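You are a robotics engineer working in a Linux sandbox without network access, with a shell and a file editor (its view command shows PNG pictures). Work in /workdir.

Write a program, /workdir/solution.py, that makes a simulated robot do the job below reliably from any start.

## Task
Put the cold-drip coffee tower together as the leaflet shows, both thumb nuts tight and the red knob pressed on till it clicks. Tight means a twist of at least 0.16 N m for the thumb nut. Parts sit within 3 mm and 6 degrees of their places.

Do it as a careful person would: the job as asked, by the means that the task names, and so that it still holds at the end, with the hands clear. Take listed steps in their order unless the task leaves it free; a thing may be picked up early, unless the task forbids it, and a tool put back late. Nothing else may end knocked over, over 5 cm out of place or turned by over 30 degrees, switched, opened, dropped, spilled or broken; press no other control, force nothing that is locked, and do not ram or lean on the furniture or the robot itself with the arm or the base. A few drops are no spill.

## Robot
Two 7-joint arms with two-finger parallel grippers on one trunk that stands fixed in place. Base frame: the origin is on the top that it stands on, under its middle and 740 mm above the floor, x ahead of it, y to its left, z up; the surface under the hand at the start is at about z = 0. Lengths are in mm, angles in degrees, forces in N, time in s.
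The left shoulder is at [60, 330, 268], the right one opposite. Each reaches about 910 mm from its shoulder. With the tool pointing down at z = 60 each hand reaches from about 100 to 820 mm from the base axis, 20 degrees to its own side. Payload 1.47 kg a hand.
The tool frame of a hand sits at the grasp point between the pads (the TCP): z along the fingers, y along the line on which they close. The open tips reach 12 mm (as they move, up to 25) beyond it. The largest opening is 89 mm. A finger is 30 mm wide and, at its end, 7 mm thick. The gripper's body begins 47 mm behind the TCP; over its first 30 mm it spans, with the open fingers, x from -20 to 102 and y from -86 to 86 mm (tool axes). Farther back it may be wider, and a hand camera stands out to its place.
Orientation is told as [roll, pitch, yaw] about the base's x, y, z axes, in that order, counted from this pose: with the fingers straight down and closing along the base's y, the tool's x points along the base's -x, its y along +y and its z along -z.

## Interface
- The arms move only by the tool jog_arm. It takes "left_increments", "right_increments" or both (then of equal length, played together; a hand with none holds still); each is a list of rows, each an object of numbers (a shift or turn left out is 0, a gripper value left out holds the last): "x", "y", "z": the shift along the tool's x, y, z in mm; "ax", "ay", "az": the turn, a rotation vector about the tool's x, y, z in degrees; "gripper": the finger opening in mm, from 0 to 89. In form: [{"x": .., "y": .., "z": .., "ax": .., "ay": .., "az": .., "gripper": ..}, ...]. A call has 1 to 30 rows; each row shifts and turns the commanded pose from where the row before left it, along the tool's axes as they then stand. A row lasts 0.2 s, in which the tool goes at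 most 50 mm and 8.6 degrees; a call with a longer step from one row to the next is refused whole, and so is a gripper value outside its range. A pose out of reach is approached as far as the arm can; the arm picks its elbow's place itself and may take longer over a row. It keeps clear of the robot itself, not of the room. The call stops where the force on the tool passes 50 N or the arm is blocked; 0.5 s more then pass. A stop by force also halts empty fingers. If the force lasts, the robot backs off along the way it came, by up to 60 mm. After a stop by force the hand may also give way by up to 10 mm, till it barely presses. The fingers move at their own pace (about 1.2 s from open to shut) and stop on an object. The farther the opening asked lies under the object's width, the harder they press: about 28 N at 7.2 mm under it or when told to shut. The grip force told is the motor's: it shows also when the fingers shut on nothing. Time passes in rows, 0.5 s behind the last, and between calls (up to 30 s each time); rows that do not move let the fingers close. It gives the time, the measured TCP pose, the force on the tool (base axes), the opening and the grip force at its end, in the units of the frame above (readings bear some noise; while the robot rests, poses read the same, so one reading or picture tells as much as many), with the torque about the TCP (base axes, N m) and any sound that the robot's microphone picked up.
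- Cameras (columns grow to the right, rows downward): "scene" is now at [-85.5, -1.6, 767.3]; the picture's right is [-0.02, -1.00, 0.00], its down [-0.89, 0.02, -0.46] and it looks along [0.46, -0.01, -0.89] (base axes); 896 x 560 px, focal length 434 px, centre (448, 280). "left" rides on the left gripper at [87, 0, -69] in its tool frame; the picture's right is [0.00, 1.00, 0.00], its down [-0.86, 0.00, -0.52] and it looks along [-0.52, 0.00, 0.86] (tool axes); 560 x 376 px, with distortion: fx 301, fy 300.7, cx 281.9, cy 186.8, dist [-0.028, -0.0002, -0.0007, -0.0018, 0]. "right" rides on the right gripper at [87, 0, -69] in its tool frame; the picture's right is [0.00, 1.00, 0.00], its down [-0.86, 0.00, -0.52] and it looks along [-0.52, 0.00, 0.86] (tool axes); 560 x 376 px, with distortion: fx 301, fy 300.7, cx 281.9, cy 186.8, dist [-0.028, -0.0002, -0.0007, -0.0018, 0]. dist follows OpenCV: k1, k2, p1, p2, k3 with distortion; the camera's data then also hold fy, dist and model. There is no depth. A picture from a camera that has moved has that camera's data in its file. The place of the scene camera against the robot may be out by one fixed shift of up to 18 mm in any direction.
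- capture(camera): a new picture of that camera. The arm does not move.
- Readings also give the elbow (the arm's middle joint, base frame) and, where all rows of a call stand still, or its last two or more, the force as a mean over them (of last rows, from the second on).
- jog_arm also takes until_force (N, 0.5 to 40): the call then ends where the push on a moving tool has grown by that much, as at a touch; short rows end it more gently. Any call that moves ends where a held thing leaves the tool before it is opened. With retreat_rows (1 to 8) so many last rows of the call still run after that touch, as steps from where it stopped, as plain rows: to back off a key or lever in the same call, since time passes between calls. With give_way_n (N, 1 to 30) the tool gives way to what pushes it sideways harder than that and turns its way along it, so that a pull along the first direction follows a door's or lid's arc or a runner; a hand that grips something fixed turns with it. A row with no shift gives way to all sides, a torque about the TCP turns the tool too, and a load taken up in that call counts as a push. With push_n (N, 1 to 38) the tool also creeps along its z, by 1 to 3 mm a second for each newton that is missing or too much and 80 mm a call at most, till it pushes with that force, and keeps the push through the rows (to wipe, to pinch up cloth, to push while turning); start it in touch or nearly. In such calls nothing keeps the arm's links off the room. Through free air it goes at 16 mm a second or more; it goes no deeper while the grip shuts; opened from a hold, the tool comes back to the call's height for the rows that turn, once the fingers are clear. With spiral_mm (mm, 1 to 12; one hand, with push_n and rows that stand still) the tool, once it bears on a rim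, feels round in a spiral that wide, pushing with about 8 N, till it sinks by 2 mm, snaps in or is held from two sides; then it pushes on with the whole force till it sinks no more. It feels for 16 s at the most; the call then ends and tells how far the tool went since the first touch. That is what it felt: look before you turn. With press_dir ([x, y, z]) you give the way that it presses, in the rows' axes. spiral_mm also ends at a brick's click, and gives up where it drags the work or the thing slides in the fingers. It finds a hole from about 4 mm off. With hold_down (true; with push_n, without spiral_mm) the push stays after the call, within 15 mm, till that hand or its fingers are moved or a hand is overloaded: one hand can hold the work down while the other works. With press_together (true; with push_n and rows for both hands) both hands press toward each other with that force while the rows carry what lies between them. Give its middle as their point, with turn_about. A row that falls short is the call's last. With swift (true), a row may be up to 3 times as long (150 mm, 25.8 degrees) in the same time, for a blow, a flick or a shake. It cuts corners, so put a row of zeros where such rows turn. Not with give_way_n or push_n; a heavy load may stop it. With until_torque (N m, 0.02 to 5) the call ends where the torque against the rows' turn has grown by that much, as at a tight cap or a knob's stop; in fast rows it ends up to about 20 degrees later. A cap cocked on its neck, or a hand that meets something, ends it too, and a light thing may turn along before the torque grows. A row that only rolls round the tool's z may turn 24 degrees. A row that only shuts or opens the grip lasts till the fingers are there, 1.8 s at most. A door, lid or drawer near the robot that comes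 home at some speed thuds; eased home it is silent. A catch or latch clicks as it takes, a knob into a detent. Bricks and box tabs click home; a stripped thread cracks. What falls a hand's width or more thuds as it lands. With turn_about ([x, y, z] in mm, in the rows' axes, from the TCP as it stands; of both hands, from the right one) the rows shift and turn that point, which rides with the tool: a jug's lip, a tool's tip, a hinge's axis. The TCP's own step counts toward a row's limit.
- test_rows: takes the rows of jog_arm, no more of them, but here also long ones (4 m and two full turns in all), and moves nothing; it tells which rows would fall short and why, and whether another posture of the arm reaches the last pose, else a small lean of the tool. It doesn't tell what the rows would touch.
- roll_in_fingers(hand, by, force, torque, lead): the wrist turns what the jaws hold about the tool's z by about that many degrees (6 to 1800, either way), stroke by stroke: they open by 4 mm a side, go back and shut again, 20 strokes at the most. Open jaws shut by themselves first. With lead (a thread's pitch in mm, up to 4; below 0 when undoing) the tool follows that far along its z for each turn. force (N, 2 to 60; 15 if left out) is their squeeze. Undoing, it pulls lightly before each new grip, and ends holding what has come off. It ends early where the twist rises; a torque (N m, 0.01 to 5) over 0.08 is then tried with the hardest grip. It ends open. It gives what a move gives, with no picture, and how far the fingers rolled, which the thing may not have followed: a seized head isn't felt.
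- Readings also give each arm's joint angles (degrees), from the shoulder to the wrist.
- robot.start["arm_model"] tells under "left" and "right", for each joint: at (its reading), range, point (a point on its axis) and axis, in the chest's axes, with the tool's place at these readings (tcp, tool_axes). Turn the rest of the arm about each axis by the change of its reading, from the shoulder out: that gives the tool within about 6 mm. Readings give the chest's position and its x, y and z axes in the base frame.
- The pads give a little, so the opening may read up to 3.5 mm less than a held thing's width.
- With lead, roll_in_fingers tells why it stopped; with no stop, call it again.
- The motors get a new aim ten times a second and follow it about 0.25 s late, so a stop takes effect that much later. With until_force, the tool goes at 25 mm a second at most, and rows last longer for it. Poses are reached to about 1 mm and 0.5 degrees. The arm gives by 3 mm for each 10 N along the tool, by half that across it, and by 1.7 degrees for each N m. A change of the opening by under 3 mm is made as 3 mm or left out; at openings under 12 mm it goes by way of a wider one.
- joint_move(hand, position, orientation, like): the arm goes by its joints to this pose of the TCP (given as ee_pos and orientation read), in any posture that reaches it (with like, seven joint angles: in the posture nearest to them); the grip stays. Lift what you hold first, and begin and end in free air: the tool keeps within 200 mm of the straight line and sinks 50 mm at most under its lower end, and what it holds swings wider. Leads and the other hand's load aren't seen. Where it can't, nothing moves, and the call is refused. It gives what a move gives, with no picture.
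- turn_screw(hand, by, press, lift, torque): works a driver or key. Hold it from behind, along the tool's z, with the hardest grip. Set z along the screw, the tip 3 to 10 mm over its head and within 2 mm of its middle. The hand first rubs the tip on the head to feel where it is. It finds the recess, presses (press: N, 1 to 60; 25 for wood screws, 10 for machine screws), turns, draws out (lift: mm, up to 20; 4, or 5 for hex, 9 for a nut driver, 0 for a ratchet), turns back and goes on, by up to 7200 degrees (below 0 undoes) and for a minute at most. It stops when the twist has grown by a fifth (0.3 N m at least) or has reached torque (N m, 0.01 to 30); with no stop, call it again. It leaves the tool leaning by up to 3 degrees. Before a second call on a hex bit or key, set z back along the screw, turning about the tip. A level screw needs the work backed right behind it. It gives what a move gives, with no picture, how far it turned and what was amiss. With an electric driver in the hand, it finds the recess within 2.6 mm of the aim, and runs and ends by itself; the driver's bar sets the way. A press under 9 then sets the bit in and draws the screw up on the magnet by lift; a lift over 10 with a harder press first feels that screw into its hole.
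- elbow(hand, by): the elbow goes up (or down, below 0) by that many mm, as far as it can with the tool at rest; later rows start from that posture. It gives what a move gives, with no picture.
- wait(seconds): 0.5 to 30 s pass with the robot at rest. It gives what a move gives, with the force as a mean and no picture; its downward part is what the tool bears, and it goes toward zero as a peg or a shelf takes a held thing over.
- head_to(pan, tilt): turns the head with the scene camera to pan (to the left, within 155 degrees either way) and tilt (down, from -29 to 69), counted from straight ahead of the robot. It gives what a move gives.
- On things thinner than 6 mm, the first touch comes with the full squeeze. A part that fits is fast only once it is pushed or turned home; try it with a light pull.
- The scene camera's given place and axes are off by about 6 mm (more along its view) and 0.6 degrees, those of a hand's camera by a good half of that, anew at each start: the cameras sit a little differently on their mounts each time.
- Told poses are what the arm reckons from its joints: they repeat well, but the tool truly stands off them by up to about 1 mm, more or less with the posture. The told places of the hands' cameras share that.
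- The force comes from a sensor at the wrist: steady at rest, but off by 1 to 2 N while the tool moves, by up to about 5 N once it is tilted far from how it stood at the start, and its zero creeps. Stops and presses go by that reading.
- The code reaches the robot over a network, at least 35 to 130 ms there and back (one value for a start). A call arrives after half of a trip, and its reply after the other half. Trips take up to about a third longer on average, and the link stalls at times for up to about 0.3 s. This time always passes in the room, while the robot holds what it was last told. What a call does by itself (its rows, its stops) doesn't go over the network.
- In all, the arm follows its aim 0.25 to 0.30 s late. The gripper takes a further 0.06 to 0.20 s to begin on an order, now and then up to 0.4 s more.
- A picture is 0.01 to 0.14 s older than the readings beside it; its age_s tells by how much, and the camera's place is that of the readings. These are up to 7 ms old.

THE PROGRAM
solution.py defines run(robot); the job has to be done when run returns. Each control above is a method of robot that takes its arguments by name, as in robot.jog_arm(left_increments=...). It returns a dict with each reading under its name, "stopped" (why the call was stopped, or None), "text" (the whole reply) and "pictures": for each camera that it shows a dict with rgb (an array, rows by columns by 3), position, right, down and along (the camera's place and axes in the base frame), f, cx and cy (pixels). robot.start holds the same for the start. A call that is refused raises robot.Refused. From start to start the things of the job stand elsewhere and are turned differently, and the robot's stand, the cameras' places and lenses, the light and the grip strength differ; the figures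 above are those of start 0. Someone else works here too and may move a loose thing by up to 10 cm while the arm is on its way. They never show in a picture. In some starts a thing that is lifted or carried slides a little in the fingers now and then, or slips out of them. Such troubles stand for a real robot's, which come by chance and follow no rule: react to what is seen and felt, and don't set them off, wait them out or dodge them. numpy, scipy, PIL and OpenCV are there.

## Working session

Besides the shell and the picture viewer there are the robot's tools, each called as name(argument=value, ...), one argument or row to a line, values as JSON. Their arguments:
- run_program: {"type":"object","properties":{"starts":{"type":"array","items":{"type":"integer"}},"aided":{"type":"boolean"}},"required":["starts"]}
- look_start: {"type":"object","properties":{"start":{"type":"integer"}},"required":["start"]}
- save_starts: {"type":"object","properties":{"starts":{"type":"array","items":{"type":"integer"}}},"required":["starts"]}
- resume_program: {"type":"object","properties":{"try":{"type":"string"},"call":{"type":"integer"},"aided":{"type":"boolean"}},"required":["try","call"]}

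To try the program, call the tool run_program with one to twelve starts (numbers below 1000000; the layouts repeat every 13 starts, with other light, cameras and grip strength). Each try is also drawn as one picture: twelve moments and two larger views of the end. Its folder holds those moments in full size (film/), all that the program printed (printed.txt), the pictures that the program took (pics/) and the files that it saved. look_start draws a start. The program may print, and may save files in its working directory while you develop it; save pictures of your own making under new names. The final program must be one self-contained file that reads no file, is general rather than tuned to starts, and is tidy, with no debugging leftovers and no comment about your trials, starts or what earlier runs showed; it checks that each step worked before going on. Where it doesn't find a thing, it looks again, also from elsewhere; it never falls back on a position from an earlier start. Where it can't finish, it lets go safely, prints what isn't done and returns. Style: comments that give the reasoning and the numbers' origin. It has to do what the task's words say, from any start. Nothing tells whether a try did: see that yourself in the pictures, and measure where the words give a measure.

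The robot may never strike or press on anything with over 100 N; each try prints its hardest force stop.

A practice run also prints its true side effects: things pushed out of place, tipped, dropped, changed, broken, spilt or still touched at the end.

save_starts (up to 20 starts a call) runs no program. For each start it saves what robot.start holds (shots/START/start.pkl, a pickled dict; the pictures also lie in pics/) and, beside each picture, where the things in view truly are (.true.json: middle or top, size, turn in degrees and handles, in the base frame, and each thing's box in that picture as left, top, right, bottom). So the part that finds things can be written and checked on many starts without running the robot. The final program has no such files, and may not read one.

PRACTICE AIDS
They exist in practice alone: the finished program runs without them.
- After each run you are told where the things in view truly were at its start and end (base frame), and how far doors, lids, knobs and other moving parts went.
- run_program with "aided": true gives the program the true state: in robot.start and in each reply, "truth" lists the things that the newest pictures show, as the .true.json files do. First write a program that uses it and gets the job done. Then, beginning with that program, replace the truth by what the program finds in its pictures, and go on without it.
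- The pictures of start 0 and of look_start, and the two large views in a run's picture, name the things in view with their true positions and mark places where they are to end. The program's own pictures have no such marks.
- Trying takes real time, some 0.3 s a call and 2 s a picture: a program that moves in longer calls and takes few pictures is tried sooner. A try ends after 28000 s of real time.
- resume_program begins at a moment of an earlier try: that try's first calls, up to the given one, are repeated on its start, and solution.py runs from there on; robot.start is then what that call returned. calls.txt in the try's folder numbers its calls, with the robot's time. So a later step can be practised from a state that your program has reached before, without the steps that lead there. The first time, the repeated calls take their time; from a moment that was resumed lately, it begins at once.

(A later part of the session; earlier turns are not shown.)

```bash
cd /workdir && cat src/20_view.py src/30_search.py
```

```text
# ---------------------------------------------------------------- pictures

# Colours as log(red/green), log(blue/green) and log(brightness), each counted
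# from the table's own, which takes out the light and the camera's colour cast:
# middle and spread, as sampled from the parts.
COLOURS = {
    "table": ((0.0, 0.0, -0.1), (0.035, 0.035, 0.35)),
    "glass": ((0.065, 0.085, 0.0), (0.035, 0.035, 0.2)),
    "white": ((0.19, 0.10, 0.2), (0.05, 0.06, 0.25)),
    "black": ((0.19, 0.13, -1.0), (0.09, 0.09, 0.4)),
    "brown": ((0.52, -0.10, -0.75), (0.12, 0.09, 0.3)),
    "beech": ((0.46, -0.29, -0.1), (0.08, 0.08, 0.25)),
    "brass": ((0.47, -0.95, -0.55), (0.14, 0.35, 0.5)),
    "red": ((1.15, 0.0, -0.45), (0.28, 0.15, 0.3)),
    "green": ((-0.12, 0.0, -0.4), (0.03, 0.04, 0.2)),
    "blue": ((-0.05, 0.27, -0.2), (0.08, 0.08, 0.22)),
}
TABLE_RGB = np.array([120.0, 145.0, 127.0])


class View:
    """A picture with its camera's pose (`eye`, and `axes` as columns)."""

    def __init__(self, picture, near=()):
        self.rgb = picture["rgb"]
        self.size = np.array(self.rgb.shape[1::-1])
        self.told_eye = np.array(picture["position"], float)
        told = np.array([picture[k] for k in ("right", "down", "along")], float).T
        self.told_axes = Rotation.from_matrix(told).as_matrix()
        self.told_focal = np.array([picture["f"], picture.get("fy", picture["f"])], float)
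        self.centre = np.array([picture["cx"], picture["cy"]], float)
        self.dist = np.array(picture.get("dist", np.zeros(5)), float)
        self.near = list(near)  # the robot's own parts that hide things
        self.correct(np.zeros(7))
        self.classify()

    def correct(self, mount):
        """Applies a mount error: shift (mm) and turn (degrees) in the camera's
        own axes, and the focal length's error (percent)."""
        self.eye = self.told_eye + self.told_axes @ mount[:3]
        self.axes = self.told_axes @ turn(mount[3:6])
        self.focal = self.told_focal * (1 + mount[6] / 100)

    def classify(self):
        """Balances the picture on the green table and gives each pixel's odds for each colour."""
        soft = cv2.GaussianBlur(self.rgb.astype(np.float32), (0, 0), 0.7) + 6
        few = cv2.resize(soft, None, fx=0.25, fy=0.25, interpolation=cv2.INTER_AREA).reshape(-1, 3)
        u, v = np.log(few[:, 0] / few[:, 1]), np.log(few[:, 2] / few[:, 1])
        green = (u + v < -0.17) & (u < -0.05) & (v < 0) & (v > -0.35) & (few[:, 1] > 60)
        table = np.median(few[green], axis=0) if green.sum() > 50 else TABLE_RGB
        self.even = (self.rgb * (TABLE_RGB / table)).astype(np.float32)
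        log = np.log(soft / table.astype(np.float32))
        self.tint = np.dstack([log[..., 0] - log[..., 1], log[..., 2] - log[..., 1], log.mean(2)])
        odds = {}
        for name, (middle, spread) in COLOURS.items():
            off = (self.tint - np.float32(middle)) / np.float32(spread)
            odds[name] = (1 + np.einsum("ijk,ijk->ij", off, off) / 6) ** -4.5
        total = sum(odds.values()) + 0.002
        self.odds = {name: o / total for name, o in odds.items()}

    def project(self, pts):
        cam = (np.asarray(pts, float) - self.eye) @ self.axes
        depth = np.maximum(cam[..., 2], 1.0)
        # The clip keeps points far outside the picture from folding back into it.
        x, y = np.clip(cam[..., 0] / depth, -2.2, 2.2), np.clip(cam[..., 1] / depth, -2.2, 2.2)
        k1, k2, p1, p2, k3 = self.dist
        r = x * x + y * y
        gain = 1 + r * (k1 + r * (k2 + r * k3))
        bent = np.stack([x * gain + 2 * p1 * x * y + p2 * (r + 2 * x * x),
                         y * gain + p1 * (r + 2 * y * y) + 2 * p2 * x * y], -1)
        return bent * self.focal + self.centre

    def on_level(self, px, z):
        """Where the rays of pixels meet the level z."""
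        px = (np.asarray(px, float).reshape(-1, 1, 2) - self.centre) / self.focal
        rays = np.c_[cv2.undistortPoints(px, np.eye(3), self.dist)[:, 0], np.ones(len(px))] @ self.axes.T
        return self.eye + rays * ((z - self.eye[2]) / np.minimum(rays[:, 2], -1e-3))[:, None]

    def shows(self, px, margin=0):
        return np.all((px >= margin) & (px <= self.size - 1 - margin), axis=-1)

    def sample(self, image, px):
        px = px.astype(np.float32)
        return cv2.remap(image, px[..., 0], px[..., 1], cv2.INTER_LINEAR, borderMode=cv2.BORDER_REPLICATE)

    def uncovered(self, things):
        """A picture that is 0 where these things or the robot's own show, else 1."""
        mask = np.ones(self.size[::-1], np.uint8)
        for thing in things + self.near:
            for solid in thing.solids:
                pts = thing.world(np.vstack([solid.outline(top, 12)[0] for top in (False, True)]))
                pts = pts[(pts - self.eye) @ self.axes[:, 2] > 15]
                if len(pts) > 2:
                    cv2.fillConvexPoly(mask, cv2.convexHull(self.project(pts).round().astype(np.int32)), 0)
        return cv2.erode(mask, np.ones((3, 3))).astype(np.float32)

    def hidden(self, pts, things, first=1.5):
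        """Which points have one of the things between them and the camera."""
        steps = first + np.r_[np.arange(0, 20, 1.5), np.arange(20, 260, 4.0)]
        gap = np.linalg.norm(self.eye - pts, axis=1, keepdims=True)
        way = pts[:, None] + unit(self.eye - pts)[:, None] * np.minimum(steps, gap)[..., None]
        blocked = np.zeros(len(pts), bool)
        for thing in things + self.near:
            blocked |= (thing.distance(way, clear=True) < -0.15).any(1)
        return blocked


# ---------------------------------------------------------------- fine fit on edges

def solid_edges(solid, eye, focal):
    """The edges that a solid shows to an eye, in its thing's frame. Each edge is
    its points, their directions along it, and those away from the solid's face."""
    step = 2 * np.linalg.norm(eye - np.r_[solid.at, solid.z1]) / focal
    slope = (solid.r0 - solid.r1) / (solid.z1 - solid.z0)
    for top in (False, True):
        p, n = solid.outline(top, step)
        facing = np.einsum("ij,ij->i", unit(n + slope * UP), unit(eye - p))
        # A face seen at a grazing angle mirrors the room, and its two edges get mixed up.
        keep = ((facing < 0) | (solid.colour in SEE_THROUGH)) if top else facing > 0.2
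        yield p[keep], np.cross(UP, n[keep]), n[keep]
    if not solid.half.any() and solid.z1 - solid.z0 > 2.5:
        rel = eye - np.r_[solid.at, solid.z0]
        cosine = (solid.r0 - slope * rel[2]) / max(np.hypot(*rel[:2]), 1e-6)
        n = max(1, int((solid.z1 - solid.z0) / step / 2))
        share = (np.arange(n)[:, None] + 0.5) / n
        for side in (-1, 1) if abs(cosine) < 0.95 else ():
            out = heading(bearing(rel) + side * np.degrees(np.arccos(cosine)))
            low = np.r_[solid.at, solid.z0] + solid.r0 * out
            rise = np.r_[solid.at, solid.z1] + solid.r1 * out - low
            yield low + share * rise, np.tile(unit(rise), (n, 1)), np.tile(out, (n, 1))
    for hole, top in itertools.product(solid.holes, (True, False) if solid.through else (True,)):
        p, n = solid.hole_outline(hole, top, step)
        # Of a through hole only the outline counts: its upper rim is chamfered.
        keep = ((np.einsum("ij,ij->i", n, eye - p) > 0) != top) | (not solid.through)
        yield p[keep], np.cross(UP, n[keep]), n[keep]


def model_edges(thing, view, others):
    """A thing's visible edge points in its own frame, with their normals in the
    picture (pointing off the thing), their solids' numbers and their weights."""
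    eye = thing.local(view.eye)
    # The points of one edge err alike, so those of a long edge count less each.
    edges = [(p, along, away, np.full((len(p), 2), (i, min(1, (12 / len(p)) ** 0.5))))
             for i, s in enumerate(thing.solids) for p, along, away in solid_edges(s, eye, view.focal[0]) if len(p)]
    pts, along, away, tags = (np.vstack(column) for column in zip(*edges))
    owner = tags[:, 0].astype(int)
    px = view.project(thing.world(pts))
    normal = unit(view.project(thing.world(pts + 0.1 * along)) - px)[:, ::-1] * (1, -1)
    outward = np.einsum("ij,ij->i", normal, view.project(thing.world(pts + 0.1 * away)) - px)
    normal *= np.sign(outward)[:, None]
    keep = view.shows(px, 4)
    # Behind a point a little off the edge must not lie the same material, or
    # there is no contrast to go by; and the point must see the camera.
    beside = pts + 0.6 * away
    behind = beside[:, None] + unit(beside - eye)[:, None] * np.r_[0, 2, 4, 7, 10, 14:130:6][:, None]
    colours = np.array([s.colour for s in thing.solids])[owner]
    for i, solid in enumerate(thing.solids):
        same = keep & (colours == solid.colour) & (owner != i)
        if solid.colour not in SEE_THROUGH and same.any():
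            keep[same] = (solid.distance(behind[same]) > 0).all(1)
    keep[keep] = ~view.hidden(thing.world(pts[keep] + 0.3 * away[keep]), others + [thing])
    model_edges.away = away[keep]
    return pts[keep], normal[keep], owner[keep], tags[keep, 1]


def measure_edges(view, px, normal, colour, reach):
    """Looks along the normals, `reach` pixels each way, for the border of a
    colour. Gives its offsets and a weight from 0 to 1 for their clearness."""
    steps = np.arange(-reach - 3, reach + 3.01, 0.5)
    line = px[:, None] + normal[:, None] * steps[:, None]
    side = normal[:, None, ::-1] * (1, -1)
    profile = sum(view.sample(view.even, line + k * side) for k in (-1, 0, 1)) / 3
    change = profile[:, 2:] - profile[:, :-2]
    if colour in ("brass", "red", "blue"):
        # Curved, shiny things change in brightness near their border, so a
        # change along their own colour counts little.
        u, v, _ = COLOURS[colour][0]
        own = unit(TABLE_RGB * np.exp([u, 0, v]))
        change = change - 0.8 * (change @ own)[..., None] * own
    strength = np.linalg.norm(change, axis=2)[:, 3:-3]
    odds = view.sample(view.odds[colour], line)
    border = np.clip(odds[:, :-8] - odds[:, 8:], 0, 1)
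    steps = steps[4:-4]
    score = strength * np.exp(-0.5 * (steps / reach) ** 2) * (border + (0.02 if reach > 3 else 0.5))
    rows = np.arange(len(px))[:, None]
    best = np.clip(score.argmax(1), 2, len(steps) - 3)[:, None]
    best = best - 1 + strength[rows, best + np.arange(-1, 2)].argmax(1)[:, None]
    a, b, c = strength[rows, best + np.arange(-1, 2)].T
    peak = (b >= a) & (b >= c)
    offset = steps[best[:, 0]] + 0.25 * np.clip((a - c) / np.minimum(a - 2 * b + c, -1e-6), -1, 1)
    full = 6.0 if colour in SEE_THROUGH else 14.0
    return offset, peak * np.clip(b / full - 0.3, 0, 1)


LAST = []


def fit(free, views, others=(), mount=None, reaches=(9, 6, 3, 2, 2)):
    """Moves things until their edges lie on those of the pictures.

    `free` pairs each thing with how far it may be off: mm along and degrees
    about its own axes. With `mount`, the camera's mount error is fitted too, in
    place. Gives, for each thing, the share of its edge that was found."""
    spread = np.concatenate([np.asarray(s, float) for _, s in free] + [[4, 4, 4, 0.6, 0.6, 0.6, 0.3]])
    if mount is None:
        spread[-7:] = 0
    total = np.zeros(len(spread))
    if mount is not None:
        total[-7:] = mount
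    things = [thing for thing, _ in free]
    for reach in reaches:
        rows, offsets, weights, source = [], [], [], []
        LAST.clear()
        for view, (k, thing) in itertools.product(views, enumerate(things)):
            rest = [t for t in things + list(others) if t is not thing]
            pts, normal, owner, worth = model_edges(thing, view, rest)
            if not len(pts):
                continue
            world = thing.world(pts)
            px = view.project(world)
            offset, weight = np.zeros(len(px)), np.zeros(len(px))
            colours = np.array([thing.solids[i].colour for i in owner])
            for colour in set(colours):
                m = colours == colour
                offset[m], weight[m] = measure_edges(view, px[m], normal[m], colour, reach)
            # How far each point moves along its normal for 1 mm along x, y and z.
            slope = np.stack([np.einsum("ij,ij->i", normal, view.project(world + 0.01 * e) - px) * 100
                              for e in np.eye(3)], 1)
            row = np.zeros((len(px), len(spread)))
            own = slope @ thing.R
            row[:, 6 * k:6 * k + 6] = np.c_[own, np.radians(np.cross(pts, own))]
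            row[:, -7:] = np.c_[-slope @ view.told_axes, -np.radians(np.cross(world - view.eye, slope)) @ view.axes,
                                np.einsum("ij,ij->i", normal, px - view.centre) / 100]
            rows.append(row), offsets.append(offset), weights.append(weight * worth), source.append(np.full(len(px), k))
            LAST.append((view, thing, pts, owner, model_edges.away, own, colours))
        if not rows:
            return [0.0] * len(things)
        rows, offsets, weights, source = map(np.concatenate, (rows, offsets, weights, source))
        # Neighbouring points err alike, so each counts as if it were good to 1.5 px only.
        scaled = rows * spread / 1.5
        prior = np.divide(total, spread, out=np.zeros_like(total), where=spread > 0)
        step = np.zeros(len(spread))
        for cut in np.geomspace(1.5 * reach, max(0.9, 0.4 * reach), 6):
            miss = offsets - rows @ (step * spread)
            w = weights * np.clip(1 - (miss / cut) ** 2, 0, 1) ** 2
            step = np.linalg.solve(scaled.T @ (scaled * w[:, None]) + np.eye(len(spread)),
                                   scaled.T @ (w * offsets / 1.5) - prior)
        step *= spread
        total += step
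        for k, thing in enumerate(things):
            thing.p = thing.p + thing.R @ step[6 * k:6 * k + 3]
            thing.R = thing.R @ turn(step[6 * k + 3:6 * k + 6])
        if mount is not None:
            mount[:] = total[-7:]
            for view in views:
                view.correct(mount)
    found = (np.abs(offsets - rows @ step) < 0.8) & (weights > 0.05)
    fit.last = (rows, offsets - rows @ step, weights, source, spread, total)
    return [float(found[source == k].sum() / max((source == k).sum(), 20)) for k in range(len(things))]


# ---------------------------------------------------------------- search

# What to look for from above: the number of a thing's most telling solid, and
# the level at which to cut it.
FACES = {"base": (0, 20), "carafe": (1, 31), "funnel": (1, 12), "walnut": (0, 7), "cylinder": (1, 35),
         "filter": (0, 1), "dish": (1, 12), "beech": (0, 7), "nut": (1, 12), "tank": (1, 48),
         "lid": (1, 12), "knob": (1, 7), "holder": (0, 20)}
CELL = 2.5  # mm; about a pixel of the scene camera


class Map:
    """Pictures laid over each other on the table, within `reach` mm of a middle."""

    def __init__(self, views, middle=(400, 0), reach=(560, 720)):
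        self.views = views
        ticks = [np.arange(m - r, m + r, CELL) for m, r in zip(middle, np.broadcast_to(reach, 2))]
        self.grid = np.stack(np.meshgrid(*ticks, [0.0], indexing="ij"), -1)[:, :, 0]
        self.pixels = {}

    def evidence(self, colour, z, masks):
        """For each cell of the level z: 1 if it has that colour, -1 if one sees the
        table through it, 0 if it is hidden. One view's say is enough for 0.8."""
        if z not in self.pixels:
            coarse = self.grid[::4, ::4] + z * UP
            size = (4 * coarse.shape[1], 4 * coarse.shape[0])
            self.pixels[z] = [cv2.resize(view.project(coarse + (1.5 * CELL, 1.5 * CELL, 0)).astype(np.float32), size)
                              [:self.grid.shape[0], :self.grid.shape[1]] for view in self.views]
        votes = np.zeros(self.grid.shape[:2] + (2,), np.float32)
        for view, px, mask in zip(self.views, self.pixels[z], masks):
            odds = np.dstack([view.odds[colour] * mask, (view.odds["table"] + view.odds["green"]) * mask])
            votes += cv2.remap(odds, px, None, cv2.INTER_LINEAR)
        return (votes[..., 0] - votes[..., 1]) / (votes.sum(2) + 0.25)

    @staticmethod
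    def pattern(solid, yaw):
        """Weights that add up to 1/2 inside a solid's outline and to -1/2 in a band round it."""
        n = int((length(np.abs(solid.at) + solid.half) + solid.r0 + 14) / CELL)
        ticks = CELL * np.arange(-n, n + 1)
        pts = np.stack(np.meshgrid(ticks, ticks, [0.0], indexing="ij"), -1)[:, :, 0] @ turn_z(yaw)
        gap = solid.distance(pts)
        inside, band = np.clip(0.5 - gap / CELL, 0, 1), np.clip(np.minimum(gap - 1.5, 12 - gap) / CELL, 0, 1)
        return (inside / inside.sum() - band / band.sum()).astype(np.float32) / 2

    def cuts(self, kind):
        """The colour, level and outline of each cut that shows a thing."""
        if kind == "leaflet":
            # Strips of its printed face, low and high, which also tell which way it leans.
            return [("white", z, Solid("white", -99, 99, 1, half=(209, 14), at=(0, 0.73 * z - 82))) for z in (0, 120, 225)]
        number, z = FACES[kind]
        s = SHAPES[kind][number]
        holes = [(x, r - 2) for x, r in s.holes if r > 12 and (s.through or kind == "cylinder")]
        return [("glass" if kind == "carafe" else s.colour, z, Solid(s.colour, -99, 99, s.r0, half=s.half, holes=holes))]

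    def best(self, kind, known, shunned=()):
        """The likeliest place for a thing among the known ones, and its score from 0 to 1."""
        thing = Thing(kind, (0, 0, 0))
        masks = [view.uncovered(known) for view in self.views]
        layers = [(self.evidence(colour, z, masks), solid) for colour, z, solid in self.cuts(kind)]
        free = np.ones(self.grid.shape[:2], np.float32)
        for other in known:
            # Parts may stand on a shelf, but not in anything else.
            if other.height > 10 or not thing.is_round:
                free[other.distance(self.grid + (other.p[2] + 3) * UP) < 5] = 0
        for place in shunned:
            free[np.linalg.norm(self.grid - flat(place), axis=2) < 20] = 0

        def at_yaw(yaw):
            score = free * np.mean([cv2.filter2D(layer, -1, self.pattern(solid, yaw), borderType=cv2.BORDER_CONSTANT)
                                    for layer, solid in layers], axis=0)
            return float(score.max()), yaw, np.unravel_index(score.argmax(), score.shape)

        found = at_yaw(0.0)
        if not thing.is_round:
            found = max(map(at_yaw, np.arange(0, 360 if kind == "leaflet" else 180, 8.0)))
            found = max(map(at_yaw, found[1] + np.arange(-4, 4.1, 2)))
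        return found[0], Thing(kind, self.grid[found[2]], found[1])
```

```bash
cd /workdir && cat src/40_arm.py
```

```text
# ---------------------------------------------------------------- arms

class Link:
    """The robot, and the newest of each of its readings."""

    def __init__(self, robot):
        self.robot, self.now = robot, dict(robot.start)

    def __call__(self, control, **arguments):
        try:
            reply = getattr(self.robot, control)(**arguments)
        except self.robot.Refused as refusal:
            raise Trouble(f"{control} was refused: {refusal}") from None
        self.now.update(reply)
        return reply


class Arm:
    """One arm: its kinematics, its moves, its camera and what it holds."""

    def __init__(self, link, side):
        self.link, self.side = link, side
        model, chest = link.now["arm_model"][side], np.array(link.now["chest position"])
        chest_axes = np.array(link.now["chest axes"])
        self.rest = np.array(model["at"])
        self.limits = np.array(model["range"]) + (4, -4)
        self.pivots = np.array(model["point"]) @ chest_axes + chest
        self.axles = unit(np.array(model["axis"]) @ chest_axes)
        self.rest_p = np.array(model["tcp"]) @ chest_axes + chest
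        self.rest_R = Rotation.from_matrix((np.array(model["tool_axes"]) @ chest_axes).T).as_matrix()
        self.shoulder = flat(self.pivots[0])
        (p, R), picture = self.pose, link.now["pictures"][side]
        self.camera = (picture["position"] - p) @ R, np.array([picture[k] for k in ("right", "down", "along")]) @ R
        self.mount = np.zeros(7)  # the camera's mount error, see View.correct
        self.held = None  # the held thing, in the tool's frame
        self.aim = self.pose  # rows add to the commanded pose, so it is tracked here

    def reading(self, name):
        return np.array(self.link.now[f"{self.side}_{name}"], float)

    @property
    def pose(self):
        angles = self.reading("orientation")
        return self.reading("ee_pos"), Rotation.from_euler("xyz", angles, degrees=True).as_matrix() @ DOWN

    @property
    def opening(self):
        return float(self.reading("grip_width"))

    def chain(self, joints):
        """The tool's pose and each joint's point and axis at these angles."""
        R, shift = np.eye(3), np.zeros(3)
        points, axles = np.zeros((7, 3)), np.zeros((7, 3))
        for k, change in enumerate(joints - self.rest):
            points[k], axles[k] = R @ self.pivots[k] + shift, R @ self.axles[k]
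            R = R @ turn(self.axles[k] * change)
            shift = points[k] - R @ self.pivots[k]
        return R @ self.rest_p + shift, R @ self.rest_R, points, axles

    def polar(self, p, R):
        """Bearing and distance from the shoulder, and the hand's turn against that bearing."""
        out = flat(p) - self.shoulder
        return bearing(out), length(out), wrap(camera_side(R) - bearing(out))

    def solve(self, p, R):
        """Joint angles for a pose with the elbow straight up, or None. Past 150
        degrees of wrist turn the arm would leave that posture by itself."""
        around, _, twist = self.polar(p, R)
        if abs(twist) > 150:
            return None
        side = np.sign(self.shoulder[1])
        joints = np.array([-side * around, 0, 0, 90, 0, 90, side * twist])
        for _ in range(30):
            at, axes, points, axles = self.chain(joints)
            # 200 mm count as much as a radian; the last row holds the third joint at zero.
            miss = np.r_[(p - at) / 200, np.radians(turn_vector(R @ axes.T)), -0.05 * np.radians(joints[2])]
            if length(miss[:6]) < 0.002:
                return joints
            slope = np.vstack([np.cross(axles, at - points).T / 200, axles.T, 0.05 * np.eye(7)[2]])
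            step = np.degrees(np.linalg.solve(slope.T @ slope + 1e-4 * np.eye(7), slope.T @ miss))
            joints = np.clip(joints + step * min(1, 25 / np.abs(step).max()), *self.limits.T)
        return None

    def balls(self, joints):
        """Centres and radii of balls that cover the arm from the upper arm to the wrist."""
        points = self.chain(joints)[2]
        links = [np.linspace(points[a], points[b], n) for a, b, n in ((1, 3, 6), (3, 5, 8), (5, 6, 3))]
        return np.vstack(links), np.r_[np.full(14, 62.0), 62, 58, 45]

    def move(self, poses, step=40.0, touch=None, rest=1):
        """Goes through the poses in straight lines, `step` mm a row. With `touch`
        it stops at that many newtons. Tells whether it was stopped."""
        way = [self.aim]
        for p, R in poses:
            p0, R0 = way[-1]
            swing = turn_vector(R0.T @ R)
            n = int(max(length(p - p0) / step, length(swing) / 8)) + 1
            way += [(p0 + (p - p0) * k / n, R0 @ turn(swing * k / n)) for k in range(1, n + 1)]
        way += [way[-1]] * rest
        while len(way) > 1:
            leg, way = way[:31], way[30:]
            rows = [dict(zip(("x", "y", "z", "ax", "ay", "az"), np.r_[(b - a) @ A, turn_vector(A.T @ B)].tolist()))
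                    for (a, A), (b, B) in zip(leg, leg[1:])]
            reply = self.link("jog_arm", **{f"{self.side}_increments": rows}, **({"until_force": touch} if touch else {}))
            if reply["stopped"]:
                # A stop leaves the commanded pose on the line, where the tool has got to.
                here = self.pose[0]
                line = [(a + (b - a) * share, A) for (a, A), (b, _) in zip(leg, leg[1:]) for share in np.linspace(0, 1, 41)]
                self.aim = min(line, key=lambda pose: length(pose[0] - here))
                return True
            self.aim = leg[-1]
        return False

    def go(self, poses, step=40.0, touch=None):
        """A move through free air, which must end where it was sent."""
        p, R = poses[-1]
        for _ in range(3):
            if self.move(poses, step, touch):
                raise Trouble(f"the {self.side} hand met something on its way")
            if length(self.pose[0] - p) < 2.0 and length(turn_vector(self.pose[1].T @ R)) < 0.8:
                return
            if length(self.pose[0] - p) > 15:
                break
            self.aim, poses = self.pose, [(p, R)]
        self.aim = self.pose
        raise Trouble(f"the {self.side} hand fell short")

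    def shift(self, by, step=40.0, touch=None):
        return self.move([(self.aim[0] + by, self.aim[1])], step, touch)

    def swing_to(self, p, R):
        """Goes by the joints, which also restores the elbow-up posture."""
        angles = Rotation.from_matrix(R @ DOWN).as_euler("xyz", degrees=True)
        self.link("joint_move", hand=self.side, position=p.tolist(), orientation=angles.tolist(),
                  like=self.solve(p, R).tolist())
        self.aim = (p, R)

    def grip(self, opening):
        self.link("jog_arm", **{f"{self.side}_increments": [{"gripper": float(np.clip(opening, 0, 89))}]})

    def look(self):
        """A picture from the hand's camera, once the arm has come to rest."""
        self.link("wait", seconds=0.5)
        picture, (p, R) = self.link("capture", camera=self.side)["pictures"][self.side], self.pose
        # The camera's told place wanders by 1 mm against the tool's; a held part must not.
        right, down, along = self.camera[1] @ R.T
        picture = dict(picture, position=p + R @ self.camera[0], right=right, down=down, along=along)
        view = View(picture, [fingers(p, R, self.opening)])
        view.correct(self.mount)
        return view

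    def routes(self, p, R, z):
        """Ways to a pose by way of the height z, in arcs round the shoulder, on
        which the wrist never winds up: direct, and by a point in front of it."""
        def raised(at):
            # With the tool down the wrist is 76 mm short of the TCP and reaches 635 mm from z = 21.
            out = flat(at) - self.shoulder
            return self.shoulder + unit(out) * np.clip(length(out), 200, 76 + np.sqrt(635 ** 2 - (z - 21) ** 2)) + z * UP

        def arc(start, end):
            (a0, r0, t0), (a1, r1, t1) = self.polar(*start), self.polar(*end)
            swing = a1 - a0 + t1 - t0
            lean = turn_vector(start[1].T @ turn_z(-swing) @ end[1])
            n = int(max(length(end[0] - start[0]) / 30, abs(swing) / 7.5, length(lean) / 7.5)) + 1
            return [(self.shoulder + heading(a0 + s * (a1 - a0)) * (r0 + s * (r1 - r0)) + z * UP,
                     turn_z(s * swing) @ start[1] @ turn(s * lean)) for s in np.arange(1, n + 1) / n]

        def line(a, b, axes):
            return [(at, axes) for at in np.linspace(a, b, int(length(b - a) / 30) + 2)[1:]]

        p0, R0 = self.aim
        start, end = (raised(p0), R0), (raised(p), R)
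        up, down = line(p0, start[0], R0), line(end[0], p, R)
        yield up + arc(start, end) + down
        (a0, _, _), (a1, _, _) = self.polar(*start), self.polar(*end)
        for around in ((a0 + a1) / 4, -35 * np.sign(self.shoulder[1])):
            front = self.shoulder + 330 * heading(around) + z * UP
            before, after = (front, turn_z(around - a0) @ R0), (front, turn_z(around - a1) @ R)
            yield up + arc(start, before) + arc(before, after) + arc(after, end) + down
```

```bash
cd /workdir && cat src/50_job.py; cat dev/hook.py dev/v.py
```

```text
# ---------------------------------------------------------------- the job

# One step of the leaflet. The part is lined up on `onto`. Its foot ends `seat` mm
# over the base's foot, and the close fit begins `entry` mm above that. It is
# gripped across `width`, with the fingertips `tips` mm over its foot.
Step = collections.namedtuple("Step", "kind onto seat entry width tips x", defaults=[0.0])
STEPS = [
    Step("carafe", "base", 16.0, 6.0, 58, 26.0),
    Step("funnel", "carafe", 71.0, 7.0, 48, 9.0),
    Step("walnut", "base", 118.0, 77.0, 58, 2.5),
    Step("cylinder", "walnut", 98.0, 30.0, 42, 43.0),
    Step("filter", "cylinder", 102.0, 54.0, 6, 59.0),
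    Step("dish", "filter", 150.5, 23.5, 46, 8.0),
    Step("beech", "base", 195.0, 22.0, 58, 2.5),
    Step("nut", "base", 205.0, 12.0, 24, 6.5, -POST_X),
    Step("nut", "base", 205.0, 12.0, 24, 6.5, POST_X),
    Step("tank", "beech", 185.0, 20.0, 56, 52.0),
    Step("valve", "tank", 178.0, 30.0, 8, 84.0),
    Step("lid", "valve", 256.0, 30.0, 56, 9.0),
    Step("knob", "valve", 276.0, 10.0, 20, 5.0),
]
Grasp = collections.namedtuple("Grasp", "score arm camera tilt opening")
TOUCH = 4.0  # N; the wrist's reading wanders by 1 to 2 N on the move


class Job:
    def __init__(self, robot):
        self.link = Link(robot)
        self.arms = [Arm(self.link, side) for side in ("left", "right")]
        self.fixed = [Thing("mast", (0, 0, 0))] + [Thing("column", arm.shoulder) for arm in self.arms]
        self.loose = []  # all that stands about on the table
        self.tower = []  # the base and the parts on it
        self.room = None  # the table's outline as rows of (normal, offset)

    @property
    def base(self):
        return self.tower[0]

    def things(self, *but):
        return [t for t in self.fixed + self.loose + self.tower if t not in but]

    # ------------------------------------------------------------ planning

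    def gap(self, arm, p, R, opening, held=None, but=()):
        """The least distance of hand, arm and load from anything, up to 30 mm."""
        joints = arm.solve(p, R)
        if joints is None:
            return -np.inf
        skin = p + hand_points(round(opening)) @ R.T
        if held:
            skin = np.vstack([skin, held.carried_by(p, R).rims()])
        centres, radii = arm.balls(joints)
        gap = 30.0
        for thing in self.things(*but):
            if length(flat(thing.p - p)) < thing.radius + 260:
                gap = min(gap, thing.distance(skin).min())
            if thing.height + thing.p[2] > 100 and thing.kind != "column":
                gap = min(gap, (thing.distance(centres, exact=100) - radii).min())
        for other in self.arms:
            if other is not arm:
                theirs, sizes = other.balls(other.reading("joint angles"))
                theirs, sizes = np.vstack([theirs, other.pose[0] + 60 * UP]), np.r_[sizes, 105]
                mine, own = np.vstack([centres, p - 60 * R[:, 2]]), np.r_[radii, 105]
                gap = min(gap, (np.linalg.norm(mine[:, None] - theirs, axis=2) - own[:, None] - sizes).min())
        if self.room is not None:
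            gap = min(gap, -(skin[::7, :2] @ self.room[:, :2].T + self.room[:, 2]).max(),
                      -(centres[:, :2] @ self.room[:, :2].T + self.room[:, 2] + radii[:, None]).max())
        return float(gap if skin[:, 2].min() > 1.5 else min(gap, 0))

    def way_gap(self, arm, poses, opening, held=None, but=(), least=0.0):
        """The least gap along a way; it gives up once that is under `least`."""
        gap = np.inf
        for p, R in poses:
            gap = min(gap, self.gap(arm, p, R, opening, held, but))
            if gap < least:
                break
        return gap

    def travel(self, arm, p, R):
        """Takes the hand to a pose over the top of everything, by the lowest clear way."""
        opening, held = arm.opening, arm.held
        hang = -min(held.carried_by(np.zeros(3), R).rims()[:, 2].min(), -35) if held else 35
        # The valve in its holder, 114 mm, is the tallest thing that might stand there unseen.
        lowest = max(arm.aim[0][2], p[2], 125 + hang)
        ends = min(self.gap(arm, *arm.aim, opening, held), self.gap(arm, p, R, opening, held))
        for margin in (min(20, ends - 1), min(6, ends - 2)):
            for z in np.arange(lowest, max(lowest + 1, 520), 40):
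                for route in arm.routes(p, R, z):
                    if self.way_gap(arm, route, opening, held, least=margin) >= margin:
                        return arm.go(route, step=31 if held else 45)
        raise Trouble(f"the {arm.side} hand has no clear way")

    def park(self, arm):
        """High up and as far round to its own side as there is room, elbow up."""
        for around in np.sign(arm.shoulder[1]) * np.array([60, 30, 0]):
            p, R = arm.shoulder + 230 * heading(around) + 540 * UP, tool_axes(around)
            if self.gap(arm, p, R, 89) > 10:
                break
        if length(arm.pose[0] - p) > 10:
            self.travel(arm, p, R)
            arm.swing_to(p, R)

    @staticmethod
    def grasp_pose(step, thing, camera, tilt):
        """Where the tool must be to hold a thing; tilted, a corner of the fingers hangs lower."""
        R = tool_axes(camera, tilt)
        tips = max(step.tips, 2.5 + 15.5 * abs(np.sin(np.radians(tilt))))
        return thing.p + tips * UP - tip_reach(step.width) * R[:, 2], R

    @staticmethod
    def way_out(thing, p, R):
        """From a grasp straight up out of any socket, then back along the fingers."""
        lifted = p + (36 if thing.kind == "valve" else 8) * UP
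        return [(p, R)] + [(lifted - back * R[:, 2], R) for back in (0, 25, 50, 75)]

    @staticmethod
    def sides(thing):
        """The camera's bearings from which a thing can be gripped."""
        return np.arange(0, 360, 10.0) if thing.is_round else (thing.yaw, thing.yaw + 180)

    def best_pick(self, step, thing, arm, tilt):
        best = Grasp(-np.inf, arm, 0, tilt, 0)
        for camera, spare in itertools.product(self.sides(thing), (20, 10)):
            p, R = self.grasp_pose(step, thing, camera, tilt)
            _, distance, twist = arm.polar(p, R)
            # Past 10 mm more room is no gain; a wound wrist and a stretched arm cost a little.
            cost = abs(twist) / 90 + abs(distance - 420) / 200 + (20 - spare) / 4
            if 10 - cost > best.score:
                way, opening = self.way_out(thing, p, R), step.width + spare
                least = best.score + cost
                gap = min(self.way_gap(arm, way, opening, but=[thing], least=least), 10)
                if gap > max(least, 1.5) and self.gap(arm, p, R, opening) > 1.5:
                    best = Grasp(gap - cost, arm, camera, tilt, opening)
        return best

    def seat_of(self, step):
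        """The part where it belongs, on the axis of what takes it."""
        onto = next(t for t in self.tower if t.kind == step.onto)
        at = flat(onto.world((step.x, 0, onto.height))) + (self.base.p[2] + step.seat) * UP
        return Thing(step.kind, at, R=self.base.R)

    def clear_height(self, step):
        """How far over its seat a part passes above the whole tower."""
        return max(t.p[2] + t.height for t in self.tower) + 18 - self.base.p[2] - step.seat

    def best_place(self, step, arm, tilt):
        best = Grasp(-np.inf, arm, 0, tilt, 0)
        seat = self.seat_of(step)
        rises = np.linspace(0, self.clear_height(step), 8)
        onto = [t for t in self.tower if t.height + t.p[2] < seat.p[2] + step.tips + 10 and t is not self.base]
        for camera in self.sides(seat):
            p, R = self.grasp_pose(step, seat, camera, tilt)
            _, distance, twist = arm.polar(p, R)
            cost = abs(twist) / 90 + abs(distance - 420) / 200
            if 10 - cost > best.score:
                way, least = [(p + rise * UP, R) for rise in rises], best.score + cost
                gap = min(self.way_gap(arm, way, step.width + 12, but=onto, least=least), 10)
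                if gap > max(least, 1.5) and self.gap(arm, p, R, step.width + 12) > 0.5:
                    best = Grasp(gap - cost, arm, camera, tilt, step.width + 12)
        return best

    def plan(self, step, thing):
        """The best grasp, and whether the part can go from it straight into the tower."""
        options = []
        for tilt in (0, 15, -15, 30, -30, 42, -42):
            for arm in self.arms:
                pick = self.best_pick(step, thing, arm, tilt)
                if np.isfinite(pick.score):
                    place = self.best_place(step, arm, tilt)
                    # Setting a part down on the way is worth as much as 6 mm of room; the valve can't stand.
                    options.append((min(pick.score, place.score + 4) - abs(tilt) / 8, pick, True))
                    if thing.kind != "valve":
                        options.append((pick.score - 6 - abs(tilt) / 8, pick, False))
            if options and tilt <= 0 and max(o[0] for o in options) > 6 - abs(tilt) / 8:
                break
        options = [o for o in options if np.isfinite(o[0])]
        if not options:
            raise Trouble(f"no hand can get at the {thing.kind}")
        return max(options, key=lambda o: o[0])[1:]

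    # ------------------------------------------------------------ calibration

    def outline(self, view):
        """The room to move in: the table, for a wall may stand right behind any
        edge, and the strip in which the arms stand and their elbows swing."""
        green = cv2.morphologyEx((view.odds["table"] > 0.6).astype(np.uint8), cv2.MORPH_OPEN, np.ones((7, 7)))
        _, labels, stats, _ = cv2.connectedComponentsWithStats(green)
        pixels = np.argwhere(labels == 1 + stats[1:, cv2.CC_STAT_AREA].argmax())[::7, ::-1]
        strip = list(itertools.product((-400, 400), (-450, 450)))
        self.room = ConvexHull(np.vstack([view.on_level(pixels, 0)[:, :2], strip])).equations

    def calibrate(self, arm):
        """Finds the hand camera's mount error from views of the tower from all sides."""
        out = flat(self.base.p) - arm.shoulder
        around = bearing(out)
        over = arm.shoulder + unit(out) * np.clip(length(out), 260, 570)
        views = []
        for back, z, twist in ((0, 380, -120), (0, 270, -120), (0, 270, -40), (0, 270, 40), (0, 270, 120), (70, 290, 120)):
            p, R = over - back * unit(out) + z * UP, tool_axes(around + twist)
            if self.gap(arm, p, R, arm.opening) > 10:
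                self.travel(arm, p, R)
                views.append(arm.look())
        found, = fit([(self.base, (10, 10, 0.5, 0.2, 0.2, 3))], views, mount=arm.mount, reaches=(16, 12, 8, 5, 3, 2, 2))
        note("calibrated", arm.side, arm.mount, found, self.base.p, self.base.yaw)
        if found < 0.6:
            raise Trouble(f"the {arm.side} camera doesn't make out the tower's base")
        return views

    # ------------------------------------------------------------ picking

    def pick(self, step, thing):
        grasp, direct = self.plan(step, thing)
        arm = grasp.arm
        note("plan", thing.kind, arm.side, grasp[2:], grasp.score, direct)
        for other in self.arms:
            if other is not arm:
                self.park(other)
        way = self.way_out(thing, *self.grasp_pose(step, thing, grasp.camera, grasp.tilt))
        self.travel(arm, *way[-1])
        arm.grip(grasp.opening)
        view = arm.look()
        spread = (8, 8, 0.4, 0.2, 0.2, 0 if thing.is_round else 4)
        found, = fit([(thing, spread)], [view], self.things(thing))
        note("hover", found, thing.p, thing.yaw)
        camera = grasp.camera if thing.is_round else grasp.camera + wrap(thing.yaw - grasp.camera, 180)
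        way = self.way_out(thing, *self.grasp_pose(step, thing, camera, grasp.tilt))
        arm.go(way[-1:])
        arm.go(way[-2::-1], step=5, touch=TOUCH)
        arm.grip(step.width - 10)
        if abs(arm.opening - step.width + 0.5) > 2.5:
            raise Trouble(f"the fingers didn't close on the {thing.kind}")
        view = arm.look()
        found, = fit([(thing, (3, 3, 0.3, 0.2, 0.2, 0 if thing.is_round else 2))], [view], self.things(thing), reaches=(6, 3, 2, 2))
        arm.held = thing.seen_from(*arm.pose)
        note("held", found, arm.held.p, arm.opening)
        self.loose.remove(thing)
        arm.go(way[1:], step=15)
        return grasp, direct

    # ------------------------------------------------------------ placing

    def measure(self, step, arm, close):
        """Looks where the tower and the held part are, in one and the same picture."""
        view = arm.look()
        part = arm.held.carried_by(*arm.pose)
        base = self.base
        riders = [t.seen_from(base.p, base.R) for t in self.tower[1:]]
        found, = fit([(base, (3, 3, 0.7, 0.1, 0.1, 1))], [view], self.things(base) + [part], reaches=(6, 4, 3, 2, 2))
        self.tower[1:] = [t.carried_by(base.p, base.R) for t in riders]
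        onto = next(t for t in self.tower if t.kind == step.onto)
        before = onto.p
        seen = 0
        if onto is not base and close:
            seen, = fit([(onto, (1, 1, 0.2, 0.1, 0.1, 0 if onto.is_round else 0.3))], [view], self.things(onto) + [part], reaches=(4, 3, 2, 2))
        own, = fit([(part, (1, 1, 0.3, 0.3, 0.3, 0 if part.is_round else 1))], [view], self.things(), reaches=(4, 3, 2, 2))
        held = part.seen_from(*arm.pose)
        note("measure", found, base.p, base.yaw, "onto", seen, onto.p - before, "held", own, held.p - arm.held.p)
        arm.held = held

    def pose_for(self, arm, goal, camera):
        """The tool's pose that brings the held part to the goal, the camera near that bearing."""
        part = arm.held.carried_by(*arm.pose)
        R = arm.pose[1]
        swing = wrap(camera - camera_side(R))
        if not part.is_round:
            swing += wrap(goal.yaw - part.yaw - swing, 180)
        R = turn(np.degrees(np.cross(turn_z(swing) @ part.R[:, 2], UP))) @ turn_z(swing) @ R
        return goal.p - R @ arm.held.p, R

    def line_up(self, arm, goal, above):
        """Brings the held part's foot to `above` mm over the goal, within 0.3 mm.

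        The motors take no step under 1 mm or half a degree, so the hand backs off
        by more than that and comes again, which lands anew to about 0.25 mm."""
        for attempt in range(9):
            part = arm.held.carried_by(*arm.pose)
            miss = goal.p + above * UP - part.p
            twist = 0.0 if part.is_round else wrap(goal.yaw - part.yaw, 180)
            note("  line", miss, twist)
            if length(miss[:2]) + POST_X * abs(np.radians(twist)) / 2 < 0.27 + 0.03 * attempt and abs(miss[2]) < 1.2:
                return
            gain = 1.0 if attempt == 0 else 0.6
            p, R = arm.aim[0] + gain * miss, turn_z(gain * twist) @ arm.aim[1]
            arm.move([(p + (2.5, 2.5, 4), turn_z(0 if part.is_round else 1.5) @ R), (p, R)], rest=2)

    def place(self, step, arm, tilt):
        hold = self.best_place(step, arm, tilt)
        note("place", hold[2:], hold.score)
        p, R = self.pose_for(arm, self.seat_of(step), hold.camera)
        high = self.clear_height(step)
        self.travel(arm, p + high * UP, R)
        self.measure(step, arm, False)
        p, R = self.pose_for(arm, self.seat_of(step), hold.camera)
        arm.go([(p + high * UP, R)])
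        arm.go([(p + (step.entry + 9) * UP, R)], step=5, touch=TOUCH)
        self.measure(step, arm, True)
        p, R = self.pose_for(arm, self.seat_of(step), hold.camera)
        arm.go([(p + (step.entry + 3) * UP, R)])
        self.line_up(arm, self.seat_of(step), step.entry + 3)
        stopped = arm.shift(-(step.entry + 9) * UP, step=1.5, touch=TOUCH)
        self.link("wait", seconds=0.5)
        left = arm.pose[0][2] - p[2]
        note("down", stopped, arm.pose[0] - p, arm.reading("force"), arm.reading("wrist_torque"))
        if left > 3.5 and step.kind not in ("nut", "knob"):
            self.link("jog_arm", **{f"{arm.side}_increments": [{}] * 5}, push_n=8, spiral_mm=3, press_dir=(-UP @ R).tolist())
            note("spiral", self.link.now["text"][-400:-130], arm.pose[0] - p)
            arm.aim = arm.pose
            stopped = arm.shift(-(arm.pose[0][2] - p[2] + 6) * UP, step=1.5, touch=TOUCH)
            note("down", stopped, arm.pose[0] - p, arm.reading("force"), arm.reading("wrist_torque"))
        if step.kind == "nut":
            for _ in range(3):
                self.link("roll_in_fingers", hand=arm.side, by=1800, force=15, torque=0.22, lead=1)
                note("roll", self.link.now["text"][-600:-130], arm.pose[0] - p, arm.reading("wrist_torque"))
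                arm.aim = arm.pose
                if arm.pose[0][2] - p[2] < 1.5:
                    break
        if step.kind == "knob":
            for force in (10, 15, 20):
                arm.shift(-10 * UP, step=1, touch=force)
                note("press", self.link.now["text"][-400:-130], arm.pose[0] - p, arm.reading("force"))
                if "click" in self.link.now["text"]:
                    break
        part = arm.held.carried_by(*arm.pose)
        arm.grip(hold.opening)
        arm.held = None
        self.tower.append(part)
        arm.go([(arm.aim[0] + (high + 10) * UP, arm.aim[1])], step=15)
        view = arm.look()
        before = part.p
        found, = fit([(part, (2, 2, 1, 0.5, 0.5, 0 if part.is_round else 1))], [view], self.things(part), reaches=(5, 3, 2, 2))
        note("check", found, part.p - before, self.base.local(part.p))

    def run(self):
        for arm in self.arms:
            p, R = arm.pose
            arm.move([(flat(p) + max(p[2], 400) * UP, R)])
        for arm in self.arms:
            arm.swing_to(arm.shoulder + (230, 0, 540), tool_axes(0))
        self.survey()
        for arm in self.arms:
            self.calibrate(arm)
            self.park(arm)
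        for step in STEPS:
            for attempt in range(3):
                thing = next(t for t in self.loose if t.kind == step.kind)
                try:
                    grasp, direct = self.pick(step, thing)
                    break
                except Trouble as e:
                    note("TROUBLE", e)
                    for arm in self.arms:
                        if arm.pose[0][2] < 300:
                            arm.held = None
                            arm.grip(89)
                            arm.shift(60 * UP)
                            self.park(arm)
                    tower = self.tower
                    self.survey()
                    self.tower = tower
                    self.loose = [t for t in self.loose if t.p[2] < 12]
            self.place(step, grasp.arm, grasp.tilt)
        for arm in self.arms:
            self.park(arm)


def run(robot):
    Job(robot).run()


# ======== dev hooks
import sys, pickle, traceback, time, copy
np.set_printoptions(precision=2, suppress=True, linewidth=200)
NAMES={'tower base':'base','glass carafe':'carafe','drip funnel':'funnel','walnut shelf':'walnut','grounds cylinder':'cylinder','stemmed filter':'filter','spreader dish':'dish','beech shelf':'beech','water tank':'tank','drip valve':'valve','tank lid':'lid','thumb nut':'nut','valve knob':'knob','draining holder':'holder','leaflet':'leaflet'}
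JOB=[]; LOG=[]; LOOKS=[]
def note(*a):
    j=JOB[0]
    LOG[0].write('%.0f #%d '%(j.link.now['t'],len(LOOKS)-1)+' '.join(('%.2f'%x if isinstance(x,float) else str(np.array(x,float)) if isinstance(x,tuple) else str(x)) for x in a).replace('\n',' | ')+'\n'); LOG[0].flush()
_call=Link.__call__
def _logged(self,control,**kw):
    r=_call(self,control,**kw)
    LOG[1].write('%s %s -> %s\n'%(control,{k:(len(v) if k.endswith('increments') else v) for k,v in kw.items()},r.get('text','').replace('\n',' | ')[:2000]))
    if control=='capture':
        j=JOB[0]; c=kw['camera']; pic=dict(r['pictures'][c]); name='look_%03d'%len(LOOKS); LOOKS.append(name)
        cv2.imwrite(name+'.png',pic.pop('rgb')[:,:,::-1])
        arm=[a for a in j.arms if a.side==c]
        pk=lambda ts:[(t.kind,t.p,t.R) for t in ts]
        pickle.dump(dict(pic=pic,camera=c,state={k:v for k,v in self.now.items() if k not in('pictures','truth')},truth=r.get('truth'),loose=pk(j.loose),tower=pk(j.tower),
            mount=arm[0].mount.copy() if arm else None,cam=arm[0].camera if arm else None,held=pk([arm[0].held])[0] if arm and arm[0].held else None),open(name+'.pkl','wb'))
    return r
Link.__call__=_logged
def _truth_survey(self):
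    self.link('head_to',pan=0,tilt=62)
    r=self.link('capture',camera='scene'); self.outline(View(r['pictures']['scene']))
    tr=list(r['truth'])+(list(self.link.robot.start['truth']) if self.link.now['t']<30 else []); seen=[]
    for t in tr:
        if t['name'] in NAMES and not any(t['name']==s['name'] and length(np.subtract(t['centre'],s['centre']))<15 for s in seen): seen.append(t)
    ts=[Thing(NAMES[t['name']],[t['centre'][0],t['centre'][1],t['foot_top_z'][0]],t['yaw']) for t in seen]
    self.tower=[t for t in ts if t.kind=='base']; self.loose=[t for t in ts if t.kind!='base']
if not hasattr(Job,'survey'): Job.survey=_truth_survey
_init=Job.__init__
def _i(self,robot): JOB.append(self); _init(self,robot)
Job.__init__=_i
_run=run
def run(robot):
    LOG.extend([open('log.txt','w'),open('wire.txt','w')]); t0=time.process_time()
    try: _run(robot)
    except Exception:
        LOG[0].write(traceback.format_exc()); print(traceback.format_exc()[-300:])
    note('END cpu',time.process_time()-t0)
    for f in LOG: f.close()
import glob,pickle,time,sys
for _f in sorted(glob.glob('/workdir/src/*.py')): exec(compile(open(_f).read(),_f,'exec'))
np.set_printoptions(precision=2,suppress=True,linewidth=170)
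NAMES={'tower base':'base','glass carafe':'carafe','drip funnel':'funnel','walnut shelf':'walnut','grounds cylinder':'cylinder','stemmed filter':'filter','spreader dish':'dish','beech shelf':'beech','water tank':'tank','drip valve':'valve','tank lid':'lid','thumb nut':'nut','valve knob':'knob','draining holder':'holder','leaflet':'leaflet'}
def truth_things(tr): return [Thing(NAMES[t['name']],[t['centre'][0],t['centre'][1],t['foot_top_z'][0]],t['yaw']) for t in tr if t['name'] in NAMES]
def load(run,n): return pickle.load(open(f'/workdir/runs/{run}/cap_{n}.pkl','rb'))
def rpy2R(o): return Rotation.from_euler('xyz',o,degrees=True).as_matrix()@DOWN
def hview(d,h):
    s=d['state']; return View(d['pictures'][h],[fingers(s[h+'_ee_pos'],rpy2R(s[h+'_orientation']),s[h+'_grip_width'])])
def overlay(view,things,S=3,box=None,reach=2):
    im=cv2.resize(view.rgb[:,:,::-1],None,fx=S,fy=S,interpolation=cv2.INTER_CUBIC)
    for t in things:
        pts,n,o,_=model_edges(t,view,[x for x in things if x is not t])
        for p in view.project(t.world(pts)): 
            x,y=((p+.5)*S-.5).round().astype(int); im[y:y+1+(S>3),x:x+1+(S>3)]=(255,0,255)
    if box is not None: im=im[box[1]*S:box[3]*S,box[0]*S:box[2]*S]
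    return im

def shape_rows(builders,theta):
    """d(edge offset)/d(theta) for the last fit; builders: kind -> f(theta dict) -> solids"""
    out=[]
    for view,thing,pts,owner,away,own,colours in LAST:
        J=np.zeros((len(pts),len(theta)))
        f=builders.get(thing.kind)
        for j,name in enumerate(theta):
            if name.startswith('bias_'): J[:,j]=colours==name[5:]; continue
            if f is None: continue
            A=f(theta,thing); B=f({**theta,name:theta[name]+1},thing); D=np.zeros_like(pts)
            for i,(a,b) in enumerate(zip(A,B)):
                m=owner==i
                if not m.any(): continue
                p=pts[m]; n=away[m]; sh=np.clip((p[:,2]-a.z0)/(a.z1-a.z0),0,1)
                d=n*((b.r0-a.r0)*(1-sh)+(b.r1-a.r1)*sh+np.abs(n[:,:2])@(b.half-a.half))[:,None]
                for (x,r),(x2,r2) in zip(a.holes,b.holes):
                    hm=np.abs(np.linalg.norm(p[:,:2]+n[:,:2]*r-a.at-(x,0),axis=1))<.05
                    d[hm]=-n[hm]*(r2-r)+(x2-x,0,0)
                d[:,2]+=(b.z0-a.z0)*(1-sh)+(b.z1-a.z1)*sh; d[:,:2]+=b.at-a.at
                D[m]=d
            J[:,j]=np.einsum('ij,ij->i',own,D)
        out.append(J)
    return np.vstack(out)
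def schur(J,cut=1.5):
    rows,e,w,_,spread,total=fit.last
    w=w*np.clip(1-(e/cut)**2,0,1)**2; A=rows*spread/1.5; J=J/1.5; e=e/1.5
    pr=np.divide(total,spread,out=np.zeros_like(total),where=spread>0)
    H=np.linalg.inv(A.T@(A*w[:,None])+np.eye(len(spread))); C=J.T@(A*w[:,None])
    return J.T@(J*w[:,None])-C@H@C.T, J.T@(w*e)-C@H@(A.T@(w*e)-pr)

import re,os
def note(*a): pass
class L: pass
def look(run,i):
    o=L(); d=pickle.load(open(f'/workdir/runs/{run}/look_{i:03d}.pkl','rb')); o.d=d; h=o.side=d['camera']; s=d['state']
    pic=dict(d['pic'],rgb=np.ascontiguousarray(cv2.imread(f'/workdir/runs/{run}/look_{i:03d}.png')[:,:,::-1]))
    o.tower=[Thing(k,p,R=R) for k,p,R in d['tower']]; o.loose=[Thing(k,p,R=R) for k,p,R in d['loose']]; o.held=None
    if h=='scene': o.view=View(pic); return o
    p,R=o.pose=np.array(s[h+'_ee_pos']),rpy2R(s[h+'_orientation']); r,dn,al=d['cam'][1]@R.T
    o.view=View(dict(pic,position=p+R@d['cam'][0],right=r,down=dn,along=al),[fingers(p,R,s[h+'_grip_width'])]); o.view.correct(d['mount']); o.mount=d['mount']
    if d['held']: k,hp,hR=d['held']; o.held=Thing(k,hp,R=hR).carried_by(p,R)
    return o
def events(run):
    out=[]; kind=None
    for l in open(f'/workdir/runs/{run}/log.txt'):
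        m=re.match(r'\d+ #(\d+) (\w+) (\w*)',l)
        if not m: continue
        if m[2]=='plan': kind=m[3]
        out.append((int(m[1]),m[2],kind,l))
    return out
```

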